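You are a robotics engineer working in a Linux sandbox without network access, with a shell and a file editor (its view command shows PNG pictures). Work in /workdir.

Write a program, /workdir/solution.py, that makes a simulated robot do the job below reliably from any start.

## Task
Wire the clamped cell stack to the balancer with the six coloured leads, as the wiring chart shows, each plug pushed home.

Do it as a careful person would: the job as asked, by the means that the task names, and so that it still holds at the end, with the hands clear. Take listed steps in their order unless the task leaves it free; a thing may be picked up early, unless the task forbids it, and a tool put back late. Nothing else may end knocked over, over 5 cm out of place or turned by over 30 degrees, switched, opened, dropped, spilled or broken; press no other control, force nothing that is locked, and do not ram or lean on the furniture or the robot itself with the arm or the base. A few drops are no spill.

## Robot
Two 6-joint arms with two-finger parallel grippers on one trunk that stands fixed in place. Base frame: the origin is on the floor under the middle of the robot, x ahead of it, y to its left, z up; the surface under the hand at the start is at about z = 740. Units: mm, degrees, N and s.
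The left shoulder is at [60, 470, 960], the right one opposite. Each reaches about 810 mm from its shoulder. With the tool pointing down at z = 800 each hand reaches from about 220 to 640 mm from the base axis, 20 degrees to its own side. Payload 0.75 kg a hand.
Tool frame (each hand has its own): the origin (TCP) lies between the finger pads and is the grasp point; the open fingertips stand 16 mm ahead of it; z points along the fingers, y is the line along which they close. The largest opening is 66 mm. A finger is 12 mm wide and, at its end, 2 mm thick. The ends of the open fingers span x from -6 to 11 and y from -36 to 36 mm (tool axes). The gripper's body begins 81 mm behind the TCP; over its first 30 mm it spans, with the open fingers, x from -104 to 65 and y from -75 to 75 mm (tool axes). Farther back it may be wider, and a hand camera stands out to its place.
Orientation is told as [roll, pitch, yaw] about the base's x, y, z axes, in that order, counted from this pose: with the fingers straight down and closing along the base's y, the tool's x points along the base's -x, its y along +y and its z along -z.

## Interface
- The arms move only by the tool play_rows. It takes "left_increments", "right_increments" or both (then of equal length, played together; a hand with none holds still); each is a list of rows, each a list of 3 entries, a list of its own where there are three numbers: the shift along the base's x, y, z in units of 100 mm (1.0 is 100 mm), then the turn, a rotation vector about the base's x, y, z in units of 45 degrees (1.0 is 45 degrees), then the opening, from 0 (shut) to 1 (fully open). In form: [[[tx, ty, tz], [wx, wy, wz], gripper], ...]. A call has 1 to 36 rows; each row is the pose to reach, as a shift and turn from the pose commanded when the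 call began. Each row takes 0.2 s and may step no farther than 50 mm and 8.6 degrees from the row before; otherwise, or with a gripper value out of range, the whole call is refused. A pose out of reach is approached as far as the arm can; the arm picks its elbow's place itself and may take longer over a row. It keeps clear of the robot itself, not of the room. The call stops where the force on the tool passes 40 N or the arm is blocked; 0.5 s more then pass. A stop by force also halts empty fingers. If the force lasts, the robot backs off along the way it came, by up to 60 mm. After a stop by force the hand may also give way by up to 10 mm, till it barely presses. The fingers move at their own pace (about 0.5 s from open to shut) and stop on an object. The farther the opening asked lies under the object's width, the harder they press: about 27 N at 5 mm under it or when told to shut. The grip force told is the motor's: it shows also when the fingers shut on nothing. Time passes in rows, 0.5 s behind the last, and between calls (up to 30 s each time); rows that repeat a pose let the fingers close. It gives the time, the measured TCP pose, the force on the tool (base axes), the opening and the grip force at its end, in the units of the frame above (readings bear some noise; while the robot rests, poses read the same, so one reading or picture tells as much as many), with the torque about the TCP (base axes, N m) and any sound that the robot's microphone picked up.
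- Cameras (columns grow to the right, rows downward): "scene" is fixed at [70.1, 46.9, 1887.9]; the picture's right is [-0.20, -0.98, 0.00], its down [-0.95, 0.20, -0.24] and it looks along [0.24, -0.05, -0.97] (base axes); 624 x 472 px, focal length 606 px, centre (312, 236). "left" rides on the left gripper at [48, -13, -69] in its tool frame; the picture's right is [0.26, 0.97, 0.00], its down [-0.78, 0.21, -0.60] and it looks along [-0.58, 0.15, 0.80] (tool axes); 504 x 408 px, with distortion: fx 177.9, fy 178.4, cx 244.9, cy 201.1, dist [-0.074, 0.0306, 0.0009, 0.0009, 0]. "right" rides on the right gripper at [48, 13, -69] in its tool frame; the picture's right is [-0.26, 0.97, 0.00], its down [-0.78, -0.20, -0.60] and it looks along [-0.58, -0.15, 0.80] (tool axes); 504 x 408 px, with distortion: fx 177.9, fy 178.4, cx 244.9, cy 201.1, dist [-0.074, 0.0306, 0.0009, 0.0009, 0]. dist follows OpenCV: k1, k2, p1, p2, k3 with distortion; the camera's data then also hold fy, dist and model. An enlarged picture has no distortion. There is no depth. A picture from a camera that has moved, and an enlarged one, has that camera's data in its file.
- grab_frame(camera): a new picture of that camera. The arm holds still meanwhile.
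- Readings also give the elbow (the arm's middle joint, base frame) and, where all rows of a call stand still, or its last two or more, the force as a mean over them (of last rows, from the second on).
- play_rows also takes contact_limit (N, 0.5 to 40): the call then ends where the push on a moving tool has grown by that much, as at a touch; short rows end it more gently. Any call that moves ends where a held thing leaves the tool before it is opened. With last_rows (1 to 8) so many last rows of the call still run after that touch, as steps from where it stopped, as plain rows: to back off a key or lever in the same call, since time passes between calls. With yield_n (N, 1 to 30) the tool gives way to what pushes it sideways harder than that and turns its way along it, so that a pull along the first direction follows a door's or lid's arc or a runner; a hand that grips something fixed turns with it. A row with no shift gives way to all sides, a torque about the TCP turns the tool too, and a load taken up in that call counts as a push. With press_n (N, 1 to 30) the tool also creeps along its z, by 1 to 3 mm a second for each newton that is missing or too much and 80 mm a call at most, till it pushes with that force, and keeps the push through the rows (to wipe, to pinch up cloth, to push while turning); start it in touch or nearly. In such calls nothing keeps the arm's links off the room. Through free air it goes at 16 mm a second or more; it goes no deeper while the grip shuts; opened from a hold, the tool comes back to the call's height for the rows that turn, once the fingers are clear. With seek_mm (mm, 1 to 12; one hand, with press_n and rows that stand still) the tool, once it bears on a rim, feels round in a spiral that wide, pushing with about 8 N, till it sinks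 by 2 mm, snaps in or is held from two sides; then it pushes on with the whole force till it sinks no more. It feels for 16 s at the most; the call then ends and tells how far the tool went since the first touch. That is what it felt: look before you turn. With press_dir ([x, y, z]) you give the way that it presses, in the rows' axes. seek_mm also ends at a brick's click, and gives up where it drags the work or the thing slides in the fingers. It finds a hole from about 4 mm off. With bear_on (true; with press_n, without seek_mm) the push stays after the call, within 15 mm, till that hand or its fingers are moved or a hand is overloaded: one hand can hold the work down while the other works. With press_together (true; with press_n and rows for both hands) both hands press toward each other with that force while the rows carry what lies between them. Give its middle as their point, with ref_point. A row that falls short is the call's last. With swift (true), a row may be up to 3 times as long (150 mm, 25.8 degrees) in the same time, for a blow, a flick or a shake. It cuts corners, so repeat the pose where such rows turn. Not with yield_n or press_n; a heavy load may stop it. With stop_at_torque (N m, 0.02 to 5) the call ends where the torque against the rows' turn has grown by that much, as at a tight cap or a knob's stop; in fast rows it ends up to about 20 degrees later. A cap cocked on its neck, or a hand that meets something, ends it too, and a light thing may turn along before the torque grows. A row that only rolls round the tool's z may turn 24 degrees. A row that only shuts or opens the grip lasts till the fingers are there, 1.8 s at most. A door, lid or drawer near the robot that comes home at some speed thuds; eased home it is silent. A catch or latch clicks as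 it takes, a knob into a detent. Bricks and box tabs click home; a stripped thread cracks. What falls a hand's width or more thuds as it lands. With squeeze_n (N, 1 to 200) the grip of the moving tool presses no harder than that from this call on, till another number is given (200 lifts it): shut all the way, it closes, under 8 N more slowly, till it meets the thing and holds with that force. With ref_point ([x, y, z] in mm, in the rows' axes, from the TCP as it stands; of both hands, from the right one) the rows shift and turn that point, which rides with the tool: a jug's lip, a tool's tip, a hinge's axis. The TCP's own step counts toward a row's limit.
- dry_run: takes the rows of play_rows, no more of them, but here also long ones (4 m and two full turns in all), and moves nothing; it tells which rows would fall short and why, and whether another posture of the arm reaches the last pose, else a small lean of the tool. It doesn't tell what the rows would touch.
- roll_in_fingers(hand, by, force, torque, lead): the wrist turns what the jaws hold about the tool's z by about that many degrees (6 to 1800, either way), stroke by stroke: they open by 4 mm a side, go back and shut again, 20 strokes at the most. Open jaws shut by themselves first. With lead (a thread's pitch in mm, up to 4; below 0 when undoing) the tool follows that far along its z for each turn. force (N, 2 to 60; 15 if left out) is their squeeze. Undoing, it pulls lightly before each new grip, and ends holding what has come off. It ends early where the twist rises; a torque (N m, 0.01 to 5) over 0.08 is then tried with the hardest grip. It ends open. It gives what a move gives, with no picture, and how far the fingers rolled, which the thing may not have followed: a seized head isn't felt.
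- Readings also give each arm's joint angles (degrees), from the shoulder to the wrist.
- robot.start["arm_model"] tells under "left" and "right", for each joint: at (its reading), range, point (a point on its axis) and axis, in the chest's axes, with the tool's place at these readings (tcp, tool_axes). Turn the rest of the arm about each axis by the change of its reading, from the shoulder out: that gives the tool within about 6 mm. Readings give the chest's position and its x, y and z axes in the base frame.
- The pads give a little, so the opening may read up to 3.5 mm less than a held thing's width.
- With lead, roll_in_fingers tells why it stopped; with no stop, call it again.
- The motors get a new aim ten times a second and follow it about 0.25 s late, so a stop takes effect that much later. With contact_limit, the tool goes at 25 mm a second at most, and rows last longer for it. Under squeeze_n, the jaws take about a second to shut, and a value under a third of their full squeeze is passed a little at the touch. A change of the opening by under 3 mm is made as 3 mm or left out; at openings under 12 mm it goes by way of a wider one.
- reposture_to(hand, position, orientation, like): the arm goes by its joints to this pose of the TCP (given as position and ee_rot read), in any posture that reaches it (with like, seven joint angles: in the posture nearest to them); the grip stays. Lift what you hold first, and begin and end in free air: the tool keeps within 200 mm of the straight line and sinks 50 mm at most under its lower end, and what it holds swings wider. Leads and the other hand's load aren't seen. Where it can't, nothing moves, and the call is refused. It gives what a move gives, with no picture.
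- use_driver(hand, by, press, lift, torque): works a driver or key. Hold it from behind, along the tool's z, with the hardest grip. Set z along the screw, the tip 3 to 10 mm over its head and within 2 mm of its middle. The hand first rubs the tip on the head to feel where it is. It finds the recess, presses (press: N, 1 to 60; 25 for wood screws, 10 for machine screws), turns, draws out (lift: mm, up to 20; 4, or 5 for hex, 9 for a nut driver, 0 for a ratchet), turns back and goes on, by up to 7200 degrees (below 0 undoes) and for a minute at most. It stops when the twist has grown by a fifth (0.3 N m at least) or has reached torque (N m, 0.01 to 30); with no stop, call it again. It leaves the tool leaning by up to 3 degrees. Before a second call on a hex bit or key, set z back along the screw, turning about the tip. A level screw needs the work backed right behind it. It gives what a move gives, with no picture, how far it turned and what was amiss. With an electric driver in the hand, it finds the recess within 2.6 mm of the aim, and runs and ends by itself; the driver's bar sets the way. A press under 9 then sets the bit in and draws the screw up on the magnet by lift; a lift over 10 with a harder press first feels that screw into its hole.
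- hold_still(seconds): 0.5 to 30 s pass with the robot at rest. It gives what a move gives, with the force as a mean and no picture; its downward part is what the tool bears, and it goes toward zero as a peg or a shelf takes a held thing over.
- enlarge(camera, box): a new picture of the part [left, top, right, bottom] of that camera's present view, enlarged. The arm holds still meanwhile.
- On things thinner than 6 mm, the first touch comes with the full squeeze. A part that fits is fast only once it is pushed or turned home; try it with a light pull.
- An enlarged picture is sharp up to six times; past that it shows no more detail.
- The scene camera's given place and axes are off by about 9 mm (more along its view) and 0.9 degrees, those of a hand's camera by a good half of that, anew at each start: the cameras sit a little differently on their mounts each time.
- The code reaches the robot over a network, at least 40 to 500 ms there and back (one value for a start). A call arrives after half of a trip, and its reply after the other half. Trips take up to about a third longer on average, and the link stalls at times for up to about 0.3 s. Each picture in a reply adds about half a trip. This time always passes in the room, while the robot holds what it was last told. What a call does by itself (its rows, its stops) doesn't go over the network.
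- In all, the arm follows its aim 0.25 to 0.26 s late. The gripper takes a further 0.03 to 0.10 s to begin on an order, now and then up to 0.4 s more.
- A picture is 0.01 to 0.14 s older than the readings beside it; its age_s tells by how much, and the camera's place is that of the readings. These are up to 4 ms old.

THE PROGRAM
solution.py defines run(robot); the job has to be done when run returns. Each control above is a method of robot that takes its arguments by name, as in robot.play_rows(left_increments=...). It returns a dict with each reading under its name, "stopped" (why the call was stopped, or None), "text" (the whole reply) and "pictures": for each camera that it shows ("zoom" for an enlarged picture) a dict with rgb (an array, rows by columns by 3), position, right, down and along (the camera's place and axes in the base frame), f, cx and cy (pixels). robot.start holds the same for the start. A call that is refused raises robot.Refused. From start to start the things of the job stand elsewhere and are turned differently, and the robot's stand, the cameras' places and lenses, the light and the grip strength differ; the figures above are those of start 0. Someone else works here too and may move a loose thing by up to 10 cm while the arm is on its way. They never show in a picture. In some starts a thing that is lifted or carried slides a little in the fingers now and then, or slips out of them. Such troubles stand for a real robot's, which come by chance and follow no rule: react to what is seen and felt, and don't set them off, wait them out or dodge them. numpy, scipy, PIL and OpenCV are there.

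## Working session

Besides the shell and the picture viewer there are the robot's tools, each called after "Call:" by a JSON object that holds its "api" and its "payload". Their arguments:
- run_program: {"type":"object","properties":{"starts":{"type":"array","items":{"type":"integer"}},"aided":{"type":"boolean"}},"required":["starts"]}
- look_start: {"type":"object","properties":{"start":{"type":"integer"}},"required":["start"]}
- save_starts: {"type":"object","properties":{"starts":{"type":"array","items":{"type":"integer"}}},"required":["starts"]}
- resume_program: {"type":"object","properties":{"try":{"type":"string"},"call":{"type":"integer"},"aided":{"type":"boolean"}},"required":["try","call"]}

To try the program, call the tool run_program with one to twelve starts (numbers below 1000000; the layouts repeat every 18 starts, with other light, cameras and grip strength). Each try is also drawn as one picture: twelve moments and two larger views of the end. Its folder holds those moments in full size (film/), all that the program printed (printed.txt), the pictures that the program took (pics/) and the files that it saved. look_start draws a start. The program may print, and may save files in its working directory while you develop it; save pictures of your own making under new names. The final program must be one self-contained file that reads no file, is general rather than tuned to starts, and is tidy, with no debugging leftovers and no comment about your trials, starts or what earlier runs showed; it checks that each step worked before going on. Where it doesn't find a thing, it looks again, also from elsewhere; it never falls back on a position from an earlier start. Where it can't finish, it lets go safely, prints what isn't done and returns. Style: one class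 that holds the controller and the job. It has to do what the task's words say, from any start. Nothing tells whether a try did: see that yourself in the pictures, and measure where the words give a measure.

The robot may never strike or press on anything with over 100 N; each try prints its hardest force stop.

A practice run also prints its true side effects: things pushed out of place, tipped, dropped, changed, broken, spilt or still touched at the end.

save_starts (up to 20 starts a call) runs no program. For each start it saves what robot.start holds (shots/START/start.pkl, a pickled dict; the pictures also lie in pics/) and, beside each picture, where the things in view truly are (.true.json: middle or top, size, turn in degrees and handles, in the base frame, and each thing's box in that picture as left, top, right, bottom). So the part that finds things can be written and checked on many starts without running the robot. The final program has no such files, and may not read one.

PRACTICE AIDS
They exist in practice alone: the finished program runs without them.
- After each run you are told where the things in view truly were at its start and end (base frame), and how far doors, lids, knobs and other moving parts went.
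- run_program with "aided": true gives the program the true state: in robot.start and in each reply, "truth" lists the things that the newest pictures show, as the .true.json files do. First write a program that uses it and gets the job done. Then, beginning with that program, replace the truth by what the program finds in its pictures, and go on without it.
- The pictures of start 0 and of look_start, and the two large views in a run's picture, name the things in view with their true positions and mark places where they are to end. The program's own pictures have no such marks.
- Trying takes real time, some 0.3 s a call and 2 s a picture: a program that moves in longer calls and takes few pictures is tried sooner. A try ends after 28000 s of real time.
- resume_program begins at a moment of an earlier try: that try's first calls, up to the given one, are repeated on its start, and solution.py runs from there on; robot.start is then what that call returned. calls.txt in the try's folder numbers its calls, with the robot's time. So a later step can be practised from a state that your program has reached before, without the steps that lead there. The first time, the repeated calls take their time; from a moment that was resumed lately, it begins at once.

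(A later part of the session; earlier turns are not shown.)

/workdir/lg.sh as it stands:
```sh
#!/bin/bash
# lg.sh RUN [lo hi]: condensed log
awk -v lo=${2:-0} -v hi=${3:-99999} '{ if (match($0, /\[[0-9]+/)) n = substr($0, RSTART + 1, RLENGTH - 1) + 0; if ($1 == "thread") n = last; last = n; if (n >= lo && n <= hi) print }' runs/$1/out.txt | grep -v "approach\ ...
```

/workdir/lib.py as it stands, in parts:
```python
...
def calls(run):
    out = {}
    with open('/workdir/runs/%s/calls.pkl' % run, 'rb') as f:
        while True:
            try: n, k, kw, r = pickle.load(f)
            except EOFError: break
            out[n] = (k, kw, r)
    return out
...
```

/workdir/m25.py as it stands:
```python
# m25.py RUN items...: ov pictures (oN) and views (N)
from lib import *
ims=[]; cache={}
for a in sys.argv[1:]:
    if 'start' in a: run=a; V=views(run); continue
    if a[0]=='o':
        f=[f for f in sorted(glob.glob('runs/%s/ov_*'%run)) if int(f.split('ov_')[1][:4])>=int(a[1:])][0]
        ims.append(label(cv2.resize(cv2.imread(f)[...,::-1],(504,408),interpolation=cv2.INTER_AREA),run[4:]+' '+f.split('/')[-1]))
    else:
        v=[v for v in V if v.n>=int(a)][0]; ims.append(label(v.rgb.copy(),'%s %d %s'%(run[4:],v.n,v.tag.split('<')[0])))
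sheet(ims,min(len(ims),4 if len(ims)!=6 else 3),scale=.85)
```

View /workdir/tmp/a.png

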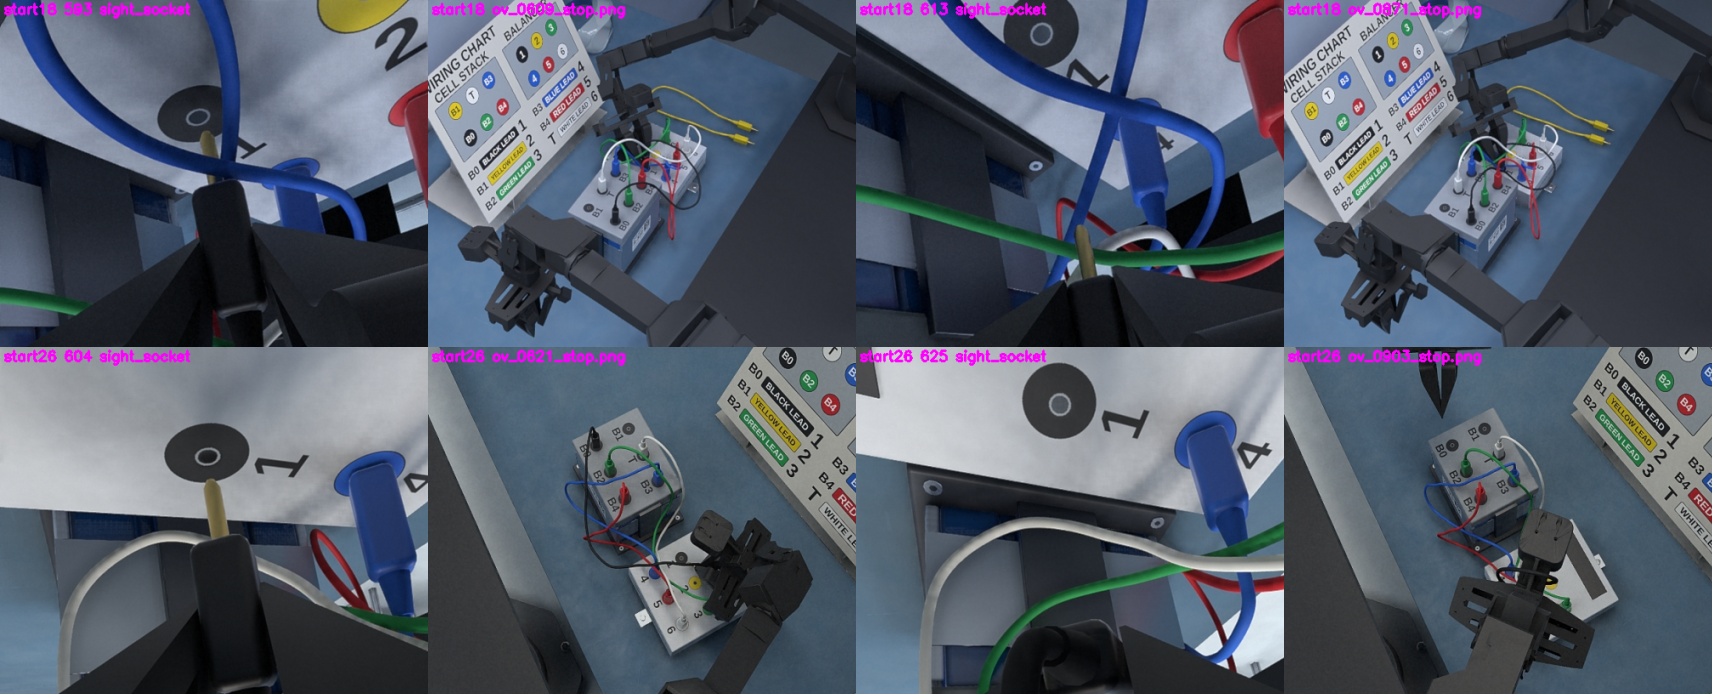

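```bash
cd /workdir && W=175 ./lg.sh 033_start26 861 908; python3 - <<'E'
from lib import *
C=calls('033_start26')
for n in range(897,907):
    k,kw,r=C[n]
    if k=='play_rows':
        print(n,[(a,len(b),np.round(np.array(b[-1][0])*100)) for a,b in kw.items() if 'incr' in a],r['left_position'],r['left_opening'],r['left_force'],r['right_position'],r['right_opening'],r['right_force'], np.round(r['left_joint angles']),np.round(r['right_joint angles']))
        if r['stopped']: print(r['stopped'])
E
python3 m25.py 033_start26 890 898 900 901 o902 904
```

```text
    [868] hanging110 [ 40. -22.  -2.] tilt 32
    [875] hanging110 [ 36. -14.  -2.] tilt 31
    [877] hanging50 [ 8. 36.  5.] tilt 34
    [879] hanging50 None
    [886] hanging110 [ 41. -15.  -2.] tilt 24
    [888] hanging50 [-5. -3.  3.] tilt 32
    [890] hanging50 [ 2.  0. -1.] tilt 33
[890-897] close_on['right'] -> True op 11.8 miss [ 1.2 -0.2  5.3]
[861-898] catch['right'] -> True 
   [902] STOP  18 (right hand): FORCE at 141 N 
[906-906] draw_out['left', 'B0'] -> False 
[901-906] connect['left'] -> False 
[906-906] change_over['left'] -> None 
[908-936] catch['left'] -> False 
897 [('right_increments', 2, array([0., 0., 0.]))] [390.8, 52.3, 1467.9] 11.8 [2.9, -7.2, 4.6] [386.5, 14.1, 1009.6] 11.8 [2.6, 5.5, 3.8] [ 64.  11.   0.  48. -78.  35. -13.] [ 60.  38.   0.  45. -13.  82.   6.]
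899 [('left_increments', 20, array([ -23.,   58., -376.])), ('right_increments', 20, array([ -15., -262.,   68.]))] [348.0, 102.6, 1115.6] 12.1 [2.7, -15.7, 9.2] [360.4, -225.1, 1065.6] 11.8 [8.8, 23.5, -3.0] [ 59.  -5.   0.  97. -24.  47.  39.] [ 38. -10.   0. 103.   2.  64.   2.]
902 [('left_increments', 18, array([  72.,   -8., -152.]))] [403.6, 83.6, 1006.1] 0.0 [1.4, -1.3, -3.1] [361.0, -233.1, 1056.0] 11.8 [0.3, 0.4, -1.3] [ 30.  25.   0.  82.  57.  74. -99.] [ 38. -10.   0. 104.   1.  63.   2.]
stopped in row 18 (right hand): the force on the tool passed its limit at 141 N (the readings are from after the stop); the commanded pose is now the measured one
904 [('left_increments', 4, array([ 0.,  0., 30.]))] [402.4, 81.2, 1033.5] 0.0 [-1.3, 0.4, -4.5] [360.7, -233.1, 1056.2] 11.8 [-0.4, 0.3, -1.5] [ 30.  24.   0.  78.  56.  76. -95.] [ 38. -10.   0. 104.   1.  64.   2.]
905 [('left_increments', 3, array([ 18.,  14., -70.]))] [417.9, 95.6, 979.2] 0.0 [1.1, -0.4, 3.6] [360.7, -233.1, 1056.4] 11.8 [0.8, 0.4, -1.9] [  27.   30.    0.   80.   59.   77. -104.] [ 38. -10.   0. 104.   1.  64.   2.]
906 [('left_increments', 2, array([  2.,  -1., -15.]))] [418.6, 95.5, 959.7] 0.0 [-8.7, 3.8, -0.3] [360.7, -233.1, 1056.5] 11.8 [0.2, -0.2, -1.9] [  27.   32.    0.   80.   60.   78. -104.] [ 38. -10.   0. 104.   1.  64.   2.]
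```

View /workdir/tmp/a.png

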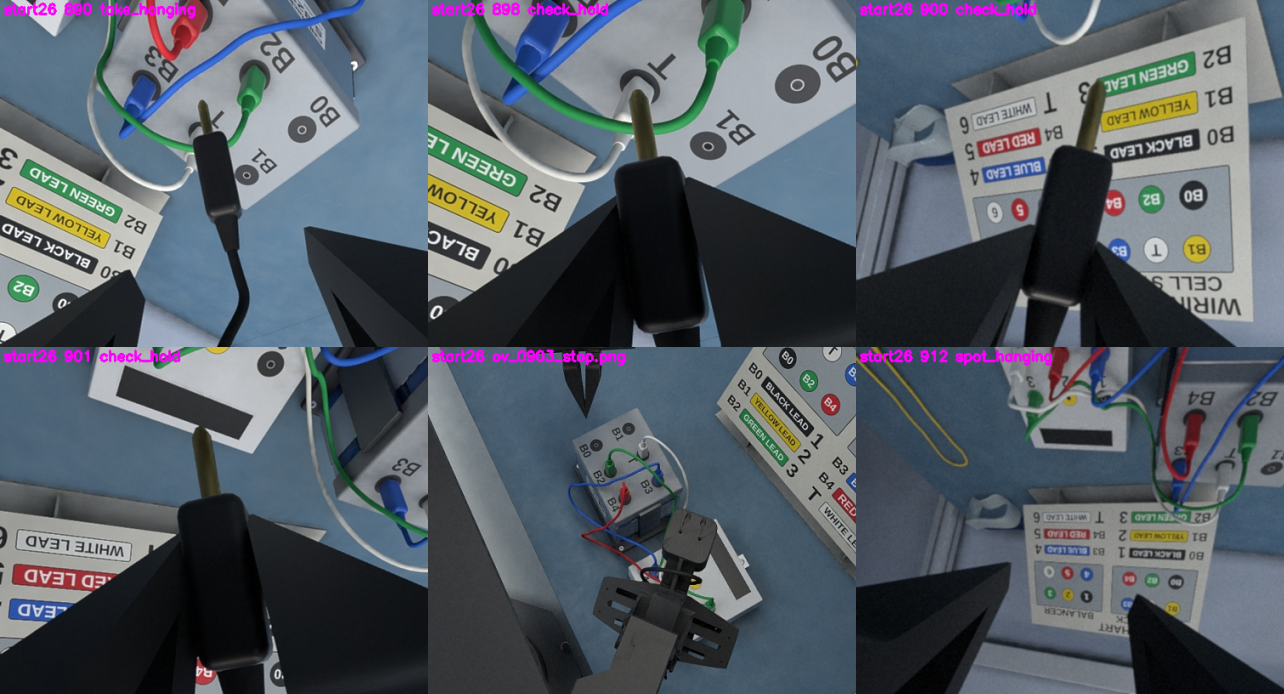

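```bash
cd /workdir && cat > m26.py <<'E'
# per-socket statistics from logs
import sys,glob,re,collections
rows=collections.defaultdict(list)
for f in sorted(glob.glob('runs/%s_*/out.txt'%sys.argv[1])):
    st=f.split('start')[1].split('/')[0]; L=open(f).read().split('MARK end')[0].split('\n')
    for i,l in enumerate(L):
        m=re.match(r'\[(\d+)-(\d+)\] thread (\S+) (\w+) az(\S+).*tip \[(.*?)\] tilt \[(.*?)\]',l)
        if m:
            lv=[];res='-'
            for k in L[i+1:]:
                if ' rock' in k: lv.append(k.split('None ')[1].split()[0])
                if 'press_home' in k: res='' if 'True' in k else '!FAIL'; break
                if 'draw_out' in k or ' thread' in k: break
            t=[float(x) for x in m[7].split()]; tl=(t[0]**2+t[1]**2)**.5
            rows[m[3]].append('%s:az%s%s%s%s'%(st,m[5],'/t%.0f'%tl if tl>3.5 else '','/'+lv[-1] if lv and lv[-1]!='15' and m[4]=='True' else '',res if m[4]=='True' else '!miss'))
for s,r in rows.items(): print(s,' '.join(r))
E
python3 m26.py 033; grep -h "hanging110" runs/033_*/out.txt | awk '{print $NF}' | sort -n | uniq -c | awk '{printf "%s:%s ", $2, $1}'; echo; grep -h "catch\[" runs/033_*/out.txt | awk '{print $4}' | sort | uniq -c;  grep -H "change_over\|lay_down\|refind" runs/033_*/out.txt | sed 's/runs.033_//; s/.out.txt//; s/ -> .*//' | tr '\n' ' '; echo; grep -H "inspect" runs/033_*/out.txt | sed 's/runs.033_//; s/.out.txt//; s/ -> \*//; s/[{}:,'"'"']//g' | awk '{ if (NF>9) print }' | cut -c1-110 | awk 'NR%4==1||NR%4==2'
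```

```text
B3 10:az135/21 12:az75 14:az150 18:az180 19:az135/18 20:az105 24:az150/t4 26:az90 29:az165 31:az165/18 33:az120 7:az150
4 10:az-60 12:az-60 14:az-45 18:az-30 19:az-60 20:az-45 24:az-60!miss 24:az-60/t8!miss 24:az-90/27 26:az-45 29:az-45 31:az-60 33:az-30 7:az-15
B4 10:az105 12:az-165 14:az90 18:az180 19:az165/27!FAIL 19:az165 20:az90/t8/18 24:az90 26:az180 29:az75 31:az165 33:az90 7:az150
5 10:az-45 12:az-45 14:az-30 18:az-15 19:az-60 20:az-30 24:az-60 26:az-45 29:az-45 31:az-60 33:az-15 7:az-15
B2 10:az150 12:az60/t5 14:az165 18:az45 19:az75 20:az165 24:az90 26:az-165 29:az-165 31:az75 33:az90 7:az165
3 10:az-75 12:az-60 14:az-60 18:az-30 19:az-75 20:az-60 24:az-75 26:az-60 29:az-60 31:az-75 33:az-45 7:az-30
T 10:az105 12:az75 14:az105 18:az60 19:az90 20:az105 24:az105 26:az90 29:az75 31:az90 33:az105 7:az90
6 10:az-75/t5!miss 10:az-75 12:az-75 14:az-75 18:az-75 19:az-75 20:az-90 24:az-75 26:az-75 29:az-75 31:az-75 33:az-75 7:az-75
B0 10:az90 12:az45 14:az-165 14:az60 18:az30/t5 18:az45 18:az30/t8/27!FAIL 19:az75 19:az75 20:az60/t6 24:az-165 26:az60 26:az45/t7 29:az45 31:az75 33:az75 7:az60
1 10:az-60 12:az-60 14:az-30/27!FAIL 14:az-30/t4!miss 14:az-30 18:az-30/27!FAIL 18:az-30/t24!miss 18:az-30/27!FAIL 18:az-30!miss 19:az-60/t37!miss 19:az-60 20:az-60 24:az-60 26:az-60/t7/27!FAIL 26:az-60/27!FAIL 26:az-30/27!FAIL 26:az165/27!FAIL 29:az-45 31:az-60!miss 31:az-60!miss 31:az-60/18 33:az-30/t5 7:az-15
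B1 10:az105 12:az60 14:az75 18:az60 19:az90 20:az75 24:az90 26:az75 29:az75 29:az75 31:az90 33:az90 7:az75
2 10:az-90 12:az-90 14:az-30 18:az-15 19:az-90 20:az-30 24:az-90 26:az-30 29:az-30/27!FAIL 29:az-30!miss 29:az-30/27!FAIL 29:az-30 31:az-75/t4/18 33:az-15 7:az0
None:23 1:13 2:26 3:5 4:4 5:4 6:2 7:2 8:1 10:2 11:2 12:1 13:1 14:2 15:2 16:2 18:3 19:1 20:4 21:2 22:1 23:1 24:3 25:3 26:3 27:4 28:4 29:2 31:4 32:4 33:2 34:2 35:2 37:1 39:2 40:1 41:1 43:1 49:2 50:3 51:1 52:1 61:1 
      8 False
    104 True
start10:[550-554] change_over['left'] start12:[446-450] change_over['left'] start12:[561-565] change_over['left'] start14:[388-397] lay_down['left'] start14:[397-422] refind['white'] start14:[634-638] change_over['right'] start14:[660-662] change_over['left'] start14:[698-707] lay_down['right'] start14:[707-711] refind['black'] start14:[766-770] change_over['right'] start18:[116-125] lay_down['right'] start18:[125-129] refind['blue'] start18:[164-168] change_over['right'] start18:[633-637] change_over['right'] start18:[691-695] change_over['left'] start18:[719-724] change_over['right'] start18:[754-763] lay_down['left'] start18:[763-788] refind['black'] start18:[894-898] change_over['right'] start18:[953-953] change_over['left'] start19:[106-110] change_over['right'] start19:[540-544] change_over['left'] start19:[638-642] change_over['right'] start20:[105-109] change_over['right'] start20:[301-305] change_over['left'] start20:[517-521] change_over['left'] start24:[109-113] change_over['right'] start24:[497-501] change_over['left'] start24:[624-628] change_over['left'] start26:[545-549] change_over['left'] start26:[702-706] change_over['right'] start26:[735-745] lay_down['left'] start26:[745-772] refind['black'] start26:[815-824] lay_down['left'] start26:[824-849] refind['black']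 start26:[906-906] change_over['left'] start26:[936-945] lay_down['right'] start26:[945-949] refind['black'] start26:[1013-1023] lay_down['right'] start29:[114-118] change_over['right'] start29:[536-540] change_over['left'] start29:[726-730] change_over['right'] start31:[105-109] change_over['right'] start31:[307-311] change_over['left'] start31:[668-672] change_over['right'] start33:[297-301] change_over['left'] start33:[523-527] change_over['right'] start7:[548-552] change_over['left'] 
start10[708-718] inspect[left] B3 0.1 B4 -0.1 B2 -0.2 T 0.1 B0 -0.5 B1 -0.2
start10[719-729] inspect[right] 4 -0.1 5 -0.1 3 -0.3 1 -1.2 2 -0.9
start12[748-758] inspect[left] B3 0.0 B4 -0.2 B2 -0.2 T 0.1 B0 0.2 B1 0.0
start12[759-769] inspect[right] 4 -0.6 5 -0.4 3 -0.2 1 -2.9 2 -1.3
start14[931-941] inspect[left] B3 -0.1 B4 0.1 B2 -0.2 T 0.2 B0 0.2 B1 -0.1
start14[942-952] inspect[right] 4 -0.1 5 -0.4 3 -0.5 1 -4.9 2 -1.3
start18[1045-1055] inspect[left] B3 0.1 B4 -0.4 B2 0.1 T -0.2 B1 -0.2
start18[1056-1066] inspect[right] 4 0.1 5 -0.4 3 -0.7 2 -1.2
start19[804-814] inspect[left] B3 -0.2 B4 0.0 B2 -0.2 T -0.0 B0 -0.3 B1 -0.3
start19[815-825] inspect[right] 5 -0.3 3 -0.3 1 -0.3 2 -1.0
start20[688-698] inspect[left] B3 0.0 B4 -0.0 B2 -0.3 T -0.1 B0 0.0 B1 -0.1
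start20[699-709] inspect[right] 4 -0.4 5 -0.1 3 -0.4 1 -2.3 2 -1.3
start24[853-863] inspect[left] B3 0.0 B4 -0.0 B2 -0.1 T 0.1 B0 -0.0 B1 -0.1
start24[864-874] inspect[right] 4 3.2 5 -0.1 3 -0.6 1 -0.2 2 1.1
start26[1107-1117] inspect[left] B3 -0.1 B4 -0.2 B2 -0.0 T 0.3 B0 1.5 B1 -0.0
start26[1118-1128] inspect[right] 4 -0.6 5 0.1 3 -0.4 2 -1.0
start29[824-834] inspect[left] B3 -0.2 B4 0.0 B2 0.0 T -0.2 B0 0.4 B1 -0.1
start29[835-845] inspect[right] 4 0.1 5 -0.5 3 -1.0 1 -0.2 2 -0.5
start31[754-764] inspect[left] B3 0.1 B4 -0.2 B2 0.1 T 0.1 B0 -0.1 B1 -0.2
start31[765-775] inspect[right] 4 0.2 5 -0.3 3 -0.8 1 -0.4 2 -0.0
start33[690-700] inspect[left] B3 -0.2 B4 -0.1 B2 -0.0 T 0.2 B0 -0.4 B1 -0.0
start33[701-711] inspect[right] 4 -0.1 5 -0.1 3 -0.4 6 -1.7 1 -0.4 2 -0.6
start7[707-717] inspect[left] B3 -0.2 B4 -0.3 B2 -0.2 T -0.0 B0 -0.1 B1 -0.1
start7[718-728] inspect[right] 4 -0.3 5 -0.4 3 -0.2 1 -0.3 2 -1.0
```

```bash
cd /workdir && wc -l src/*.py && cat src/a_head.py src/b_disc.py
```

```text
   225 src/a_head.py
   128 src/b_disc.py
   192 src/c_plug.py
   371 src/d_base.py
   118 src/dev.py
    54 src/e_find.py
   269 src/f_take.py
   195 src/g_insert.py
   101 src/h_job.py
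    12 src/x1.py
    14 src/x2.py
    23 src/x3.py
    33 src/x4.py
    15 src/x5.py
    37 src/x6.py
    49 src/x7.py
    16 src/x8.py
    23 src/x9.py
  1875 total
"""Wires the cell stack to the balancer with the six coloured leads.

The arms are first calibrated against the two socket panels. Each plug is then found with a hand
camera, taken by its body, set over its socket by sight, pushed home and checked. Plugs that the
inserting arm cannot take are passed over by the other hand or first laid down in a better place.
Lengths are in mm and angles in degrees; poses are 4 x 4 matrices in the base frame.
"""
import itertools
from types import SimpleNamespace

import cv2
import numpy as np
from scipy import ndimage
from scipy.optimize import least_squares
from scipy.spatial.transform import Rotation

X, Y, Z = np.eye(3)
SIDE = {'left': 1.0, 'right': -1.0}
OTHER = {'left': 'right', 'right': 'left'}

# The wiring chart: lead colour -> (socket on the stack, socket on the balancer), in an order that keeps the way free.
WIRING = {'blue': ('B3', '4'), 'red': ('B4', '5'), 'green': ('B2', '3'),
          'white': ('T', '6'), 'black': ('B0', '1'), 'yellow': ('B1', '2')}

# Socket panels: names row by row from the far left, pitch along x and y, height, outline.
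PANELS = {'stack': SimpleNamespace(names=('B1', 'T', 'B3', 'B0', 'B2', 'B4'), pitch=(60, 50), height=122,
                                   low=(-61, -80), high=(57, 80)),
          'balancer': SimpleNamespace(names=('1', '2', '3', '4', '5', '6'), pitch=(50, 45), height=45,
                                      low=(-57, -73), high=(108, 73))}
SOCKETS = {name: (key, np.array([(0.5 - i // 3) * panel.pitch[0], (1 - i % 3) * panel.pitch[1], 0.0]))
           for key, panel in PANELS.items() for i, name in enumerate(panel.names)}
DISC_RADIUS = 10.6
TABLE_HEIGHT = 740.0

# Plug frame: origin in the middle of the body, z along the pin.
PLUG_HALF, PLUG_BEVEL, PLUG_FACE, PLUG_TIP, PLUG_TAIL = 6.5, 2.93, 16.0, 32.0, -28.0
BODY_WIDTH = 12.0
HANG_LENGTH, CABLE_BEND = 486.0, 28.0

# Tints as (log red/green, log blue/green) against the stack's grey top, with the range of their strength.
TINTS = {'neutral': ((0.02, -0.025), 0, 1.5), 'mat': ((-0.2, 0.135), 0.85, 1.3), 'brass': ((0.07, -0.32), 0.65, 1.5),
         'green': ((-0.6, -0.44), 0.55, 2), 'blue': ((-0.33, 0.5), 0.72, 2), 'red': ((0.8, 0.02), 0.5, 2),
         'yellow': ((0.15, -0.95), 0.75, 2)}

JOINT_RANGE = np.array([[-175, 175], [-104, 70], [20, 178], [-175, 175], [12, 126], [-175, 175]], float)
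FULL_OPENING = 66.0
WRIST_LENGTH = 199.7
HOVER, OVER_CABLES = 60.0, 260.0
STILL = (np.zeros(3), np.zeros(3))

# The hand as spheres (x, y, z, radius) in the tool frame; a finger's y counts from its pad.
FINGER = np.array([[x, y, z, r] for xs, y, z, r in (
    ((-1, 6.5), 1, 16, 1.5), ((-3.5, 7.5), 3.5, 8, 2.5), ((-6, 8), 6, -3, 4.5), ((-9, 8), 10.5, -17, 7.5),
    ((-13, 9), 14.5, -33, 10), ((-18, 17), 17, -49, 11.5), ((-10, 10), 17, -66, 13)) for x in xs])
PALM = np.array([[x, y, -85, 16] for x in (-8, 7) for y in range(-63, 64, 21)]
                + [[x, y, z, 9] for x, z in ((-107, -115), (-102, -102), (-69, -117), (-74, -130)) for y in (-15, 15)]
                + [[-88, 0, -116, 20], [-50, 0, -122, 16], [-10, 0, -115, 34], [0, 0, -150, 36], [0, 0, -190, 38],
                   [55, -16, -81, 14], [32, -8, -86, 8]])


def socket_of(colour, hand):
    """The left hand serves the stack and the right hand the balancer."""
    return WIRING[colour][hand == 'right']


def unit(v):
    return np.asarray(v, float) / np.linalg.norm(v)


def rigid(rotation=np.eye(3), origin=(0, 0, 0)):
    pose = np.eye(4)
    pose[:3, :3], pose[:3, 3] = rotation, origin
    return pose


def shift(v):
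    return rigid(origin=v)


def spin(axis, angle):
    """Turn about the x (0), y (1) or z (2) axis."""
    c, s = np.cos(np.radians(angle)), np.sin(np.radians(angle))
    i, j = (axis + 1) % 3, (axis + 2) % 3
    pose = np.eye(4)
    pose[i, i], pose[i, j], pose[j, i], pose[j, j] = c, -s, s, c
    return pose


def nudge(v):
    """Pose from a rotation vector and a shift."""
    return rigid(cv2.Rodrigues(np.radians(np.array(v[:3], float)))[0], v[3:6])


def turn_between(a, b):
    """Rotation vector, in base axes, that takes pose a to pose b."""
    return Rotation.from_matrix(b[:3, :3] @ a[:3, :3].T).as_rotvec(degrees=True)


def apart(a, b):
    return np.linalg.norm(a[:3, 3] - b[:3, 3])


def inverse(pose):
    return rigid(pose[:3, :3].T, -pose[:3, :3].T @ pose[:3, 3])


def apply(pose, points):
    return np.asarray(points, float) @ pose[:3, :3].T + pose[:3, 3]


def frame(z, x, origin):
    """Pose with its z along z and its x as near to x as can be."""
    z = unit(z)
    y = unit(np.cross(z, x))
    return rigid(np.c_[np.cross(y, z), y, z], origin)


def heading(angle):
    return np.array([np.cos(np.radians(angle)), np.sin(np.radians(angle)), 0.0])


def bearing(v):
    return np.degrees(np.arctan2(v[1], v[0]))


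def shoulder(hand):
    return np.array([60.0, 470.0 * SIDE[hand], 960.0])


def arm_chain(hand, q):
    """Elbow, wrist and tool pose at these joint angles."""
    s = SIDE[hand]
    upper = shift(shoulder(hand)) @ spin(2, -s * q[0]) @ spin(1, q[1])
    elbow = upper @ shift((60, 0, 300)) @ spin(1, q[2])
    wrist = elbow @ shift((0, 0, 300)) @ spin(2, -s * q[3]) @ spin(1, q[4]) @ spin(2, -s * q[5])
    return elbow[:3, 3], wrist[:3, 3], wrist @ shift(WRIST_LENGTH * Z)


def forward(hand, q):
    return arm_chain(hand, q)[2]


def backward(hand, pose):
    """Joint angles for a tool pose, or None where it is out of reach."""
    s = SIDE[hand]
    w = apply(pose, -WRIST_LENGTH * Z) - shoulder(hand)
    upper, skew = np.hypot(60, 300), np.arctan2(60, 300)
    c = (w @ w - upper ** 2 - 300 ** 2) / (2 * upper * 300)
    if abs(c) > 1:
        return None
    bend = np.arccos(c)
    lift = np.arctan2(np.hypot(w[0], w[1]), w[2]) - np.arctan2(300 * np.sin(bend), upper + 300 * np.cos(bend))
    m = inverse(spin(2, bearing(w)) @ spin(1, np.degrees(lift + bend))) @ pose
    return np.degrees([-s * np.arctan2(w[1], w[0]), lift - skew, bend + skew, -s * np.arctan2(m[1, 2], m[0, 2]),
                       np.arccos(np.clip(m[2, 2], -1, 1)), -s * np.arctan2(m[2, 1], -m[2, 0])])


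def joint_margin(q):
    return -np.inf if q is None else np.minimum(q - JOINT_RANGE[:, 0], JOINT_RANGE[:, 1] - q).min()


def hand_spheres(hand, opening):
    finger = FINGER + [0, opening / 2, 0, 0]
    return np.vstack([finger, finger * [1, -1, 1, 1], PALM * [1, SIDE[hand], 1, 1]])


def arm_spheres(hand, q, opening):
    """Centres and radii of the spheres that cover hand and forearm."""
    elbow, wrist, pose = arm_chain(hand, q)
    spheres = hand_spheres(hand, opening)
    forearm = wrist + np.linspace(0.13, 1, 7)[:, None] * (elbow - wrist)
    return np.vstack([apply(pose, spheres[:, :3]), forearm]), np.r_[spheres[:, 3], np.full(7, 40.0)]


def spheres_distance(a, b):
    return (np.linalg.norm(a[0][:, None] - b[0], axis=-1) - a[1][:, None] - b[1]).min()


def box_distance(points, low, high):
    d = np.maximum(np.subtract(low, points), np.subtract(points, high))
    return np.linalg.norm(np.maximum(d, 0), axis=-1) + np.minimum(d.max(-1), 0)


def segment_distance(points, a, b):
    along = np.clip((points - a) @ (b - a) / max((b - a) @ (b - a), 1e-9), 0, 1)
    return np.linalg.norm(points - a - along[..., None] * (b - a), axis=-1)


def camera_mount(hand):
    s = SIDE[hand]
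    return frame((-0.5769, 0.1532 * s, 0.8023), (0.2565 * s, 0.9665, 0), (47.9, -12.8 * s, -69.1))


def grip_pose(lean, station, sink, facing=1):
    """Tool pose in the frame of a plug whose x is up.

    The fingers point down and lean toward the pin (facing 1) or the cable (-1); their lowest corner is at that
    station along the plug and sink below its axis.
    """
    c, s = np.cos(np.radians(lean)), np.sin(np.radians(lean))
    pose = frame(s * facing * Z - c * X, s * X + c * facing * Z, station * Z - sink * X)
    return pose @ shift((2 if lean >= 0 else -7.5, 0, -17.5))


def hanging_cable(plug):
    """Points along a lead that hangs from a plug in that pose; the last is the middle of its far plug."""
    tail = -plug[:3, 2]
    outward = tail * [1, 1, 0] / max(np.hypot(*tail[:2]), 1e-6)
    first = np.arccos(np.clip(-tail[2], -0.999, 1)) / 2
    lengths = np.r_[np.arange(10, 130, 15), HANG_LENGTH]
    angles = 2 * np.arctan(np.tan(first / 2) * np.exp(-lengths / CABLE_BEND))
    out, up = 2 * CABLE_BEND * (np.sin(first) - np.sin(angles)), 2 * CABLE_BEND * (np.cos(angles) - np.cos(first)) - lengths
    return apply(plug, PLUG_TAIL * Z) + out[:, None] * outward + up[:, None] * Z


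def cable_gap(hand, tool, cable):
    """Least gap between a cable, given as a chain of points, and the body of the hand."""
    spheres = PALM * [1, SIDE[hand], 1, 1]
    centres = apply(tool, spheres[:, :3])
    return min((segment_distance(centres, a, b) - spheres[:, 3]).min() for a, b in zip(cable, cable[1:]))


AIR_GRIP = grip_pose(42, -1, 8)


def project(view, points):
    """Pixels of base-frame points in a view."""
    p = apply(view.to_camera, points)
    return view.centre + view.focal * p[..., :2] / np.maximum(p[..., 2:], 1)


def sample(image, pixels):
    pixels = np.asarray(pixels, np.float32)
    return cv2.remap(image, pixels[..., 0], pixels[..., 1], cv2.INTER_LINEAR, borderMode=cv2.BORDER_REPLICATE)


def visible(view, pixels):
    """Which pixels lie in the picture and are not hidden by the fingers."""
    u, v = np.moveaxis(np.round(pixels).astype(int), -1, 0)
    rows, columns = view.free.shape
    inside = (u > 0) & (v > 0) & (u < columns - 1) & (v < rows - 1)
    return inside & view.free[np.clip(v, 0, rows - 1), np.clip(u, 0, columns - 1)]


def finger_mask(view, mount, opening):
    """True where the picture is not covered by the hand's own fingers."""
    sections = [(17.5, -2, 7.5, 0, 2.5), (-32, -22, 18.5, 4, 24), (-48, -28, 27, 6, 27)]
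    rings = [[(x, y + opening / 2, z) for x in (x0, x1) for y in (y0, y1)] for z, x0, x1, y0, y1 in sections]
    covered = np.zeros(view.image.shape[:2], np.uint8)
    for sign, k in itertools.product((1, -1), (0, 1)):
        p = apply(inverse(mount), np.array(rings[k] + rings[k + 1]) * [1, sign, 1])
        pixels = view.centre + view.focal * p[:, :2] / np.maximum(p[:, 2:], 1)
        cv2.fillConvexPoly(covered, cv2.convexHull(np.round(pixels).astype(np.int32)), 1)
    return cv2.distanceTransform(1 - covered, cv2.DIST_L2, 3) > view.focal * 0.012


def socket_points(panel):
    return np.array([SOCKETS[name][1] for name in PANELS[panel].names])


def ring_response(patch):
    """How much each place of a top view (1 mm a pixel) looks like the middle of a socket's disc."""
    patch = cv2.GaussianBlur(patch, (0, 0), 0.8)
    gx, gy = cv2.Sobel(patch, cv2.CV_32F, 1, 0) / 8, cv2.Sobel(patch, cv2.CV_32F, 0, 1) / 8
    strength = (gx * gx + gy * gy).sum(2) + 40
    y, x = np.mgrid[-14:15, -14:15]
    r = np.hypot(x, y) + 1e-6
    ring = np.exp(-0.5 * (r - DISC_RADIUS) ** 2)
    ring = ring / ring.sum() / r ** 2
    return (cv2.filter2D((gx * gx - gy * gy).sum(2) / strength, -1, np.float32(ring * (x * x - y * y)))
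            + cv2.filter2D((2 * gx * gy).sum(2) / strength, -1, np.float32(ring * 2 * x * y)))


def match_discs(view, pose, points, span):
    """Rough pixels of a panel's discs within span of where pose puts them, and which were seen."""
    half = (points[0, :2] + span + 20).astype(int)
    x, y = np.mgrid[-half[0]:half[0] + 1, -half[1]:half[1] + 1]
    pixels = project(view, apply(pose, np.stack([x, y, 0 * x], -1)))
    response = ring_response(sample(view.image, pixels)) * visible(view, pixels)
    tolerant = ndimage.maximum_filter(response, 7)
    best, cells = -np.inf, None
    for scale, angle in itertools.product((0.92, 0.96, 1, 1.04, 1.08), range(-9, 10, 3)):
        corners = np.round(scale * apply(spin(2, angle), points)[:, :2]).astype(int) + half - span
        total = sum(tolerant[i:i + 2 * span + 1, j:j + 2 * span + 1] for i, j in corners)
        if total.max() > best:
            best, cells = total.max(), corners + np.unravel_index(total.argmax(), total.shape)
    for cell in cells:
        low = np.maximum(cell - 5, 0)
        window = response[low[0]:cell[0] + 6, low[1]:cell[1] + 6]
        cell[:] = low + np.unravel_index(window.argmax(), window.shape)
    return pixels[cells[:, 0], cells[:, 1]], response[cells[:, 0], cells[:, 1]] > 0.3


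def fit_disc(view, pose, point, reach):
    """Middle of the disc near a point of the panel, in the panel's frame, or None."""
    rays = np.array([heading(a) for a in range(0, 360, 6)])
    radii = np.arange(DISC_RADIUS - reach - 1, DISC_RADIUS + reach + 1.01, 0.1)
    pixels = project(view, apply(pose, point + rays[:, None] * radii[:, None]))
    slope = ndimage.gaussian_filter1d(sample(view.image, pixels).sum(2), 2.5, axis=1, order=1)[:, 8:-8]
    peak = slope.argmax(1)
    good = visible(view, pixels).all(1) & (slope.max(1) > 4) & (peak > 0) & (peak < slope.shape[1] - 1)
    offsets, design, weights = radii[8:-8][peak] - DISC_RADIUS, np.c_[rays[:, :2], np.ones(len(rays))], good * 1.0
    for tolerance in (1.5, 0.8, 0.5, 0.3, 0.25, 0.25):
        fit = np.linalg.solve(design.T * weights @ design + np.diag([1e-3, 1e-3, 1]), design.T * weights @ offsets)
        weights = good * np.exp(-0.5 * ((offsets - design @ fit) / tolerance) ** 2)
    return point + [fit[0], fit[1], 0] if weights.sum() > 24 else None


def locate_disc(view, middle):
    """Middle of the level disc that is seen at that point, with the distance that its size tells; or None."""
    rim = DISC_RADIUS * np.array([heading(a) for a in range(0, 360, 4)])
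    scale, move = view.focal / np.linalg.norm(middle - view.camera[:3, 3]), np.zeros(3)
    for span in (0.8, 0.5, 0.4):
        pixels = project(view, middle + move + rim)
        normals = (np.roll(pixels, -1, 0) - np.roll(pixels, 1, 0)) @ [[0, 1], [-1, 0]]
        normals /= np.linalg.norm(normals, axis=1)[:, None]
        offsets = np.linspace(-1, 1, 33)[:, None] * max(span * scale, 2)
        lines = pixels + offsets[..., None] * normals
        slope = (sample(view.smooth, lines + 0.6 * normals) - sample(view.smooth, lines - 0.6 * normals)).sum(2)
        crest = np.maximum(slope - 0.7 * slope.max(0), 1e-9)
        edges = pixels + ((crest * offsets).sum(0) / crest.sum(0))[:, None] * normals
        good = (slope.max(0) > 12) & visible(view, pixels)

        def residual(v):
            return np.r_[((project(view, middle + v + rim) - edges) * normals).sum(1)[good] / scale / 0.08, v / 2.5]
        fit = least_squares(residual, move, loss='cauchy')
        move = fit.x
    return middle + move if (np.abs(fit.fun[:-3]) < 1).sum() > 35 else None


def fit_points(view, pose, points, pixels, noise):
    """The pose near the given one that puts the points on the pixels, and the error left."""
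    def residual(v):
        return np.r_[(project(view, apply(pose @ nudge(v), points)) - pixels).ravel() / noise, v[:3] / 6, v[3:] / 40]
    fit = least_squares(residual, np.zeros(6), loss='soft_l1')
    return pose @ nudge(fit.x), noise * np.sqrt(np.mean(fit.fun[:-6] ** 2))


def find_panel(view, panel, pose, span):
    """Pose of a socket panel as this view shows it, with the discs seen and their pixels, or None."""
    points = socket_points(panel)
    pixels, seen = match_discs(view, pose, points, span)
    for reach, noise in ((2.5, 1.5), (1.5, 0.3), (1.5, 0.3), (None, 0.3)):
        if seen.sum() < 4:
            return None
        pose, error = fit_points(view, pose, points[seen], pixels[seen], noise)
        if reach:
            middles = [fit_disc(view, pose, point, reach) for point in points]
            seen = np.array([middle is not None for middle in middles])
            pixels = project(view, apply(pose, [p if m is None else m for p, m in zip(points, middles)]))
    return (pose, points[seen], pixels[seen]) if error < 0.3 else None
```

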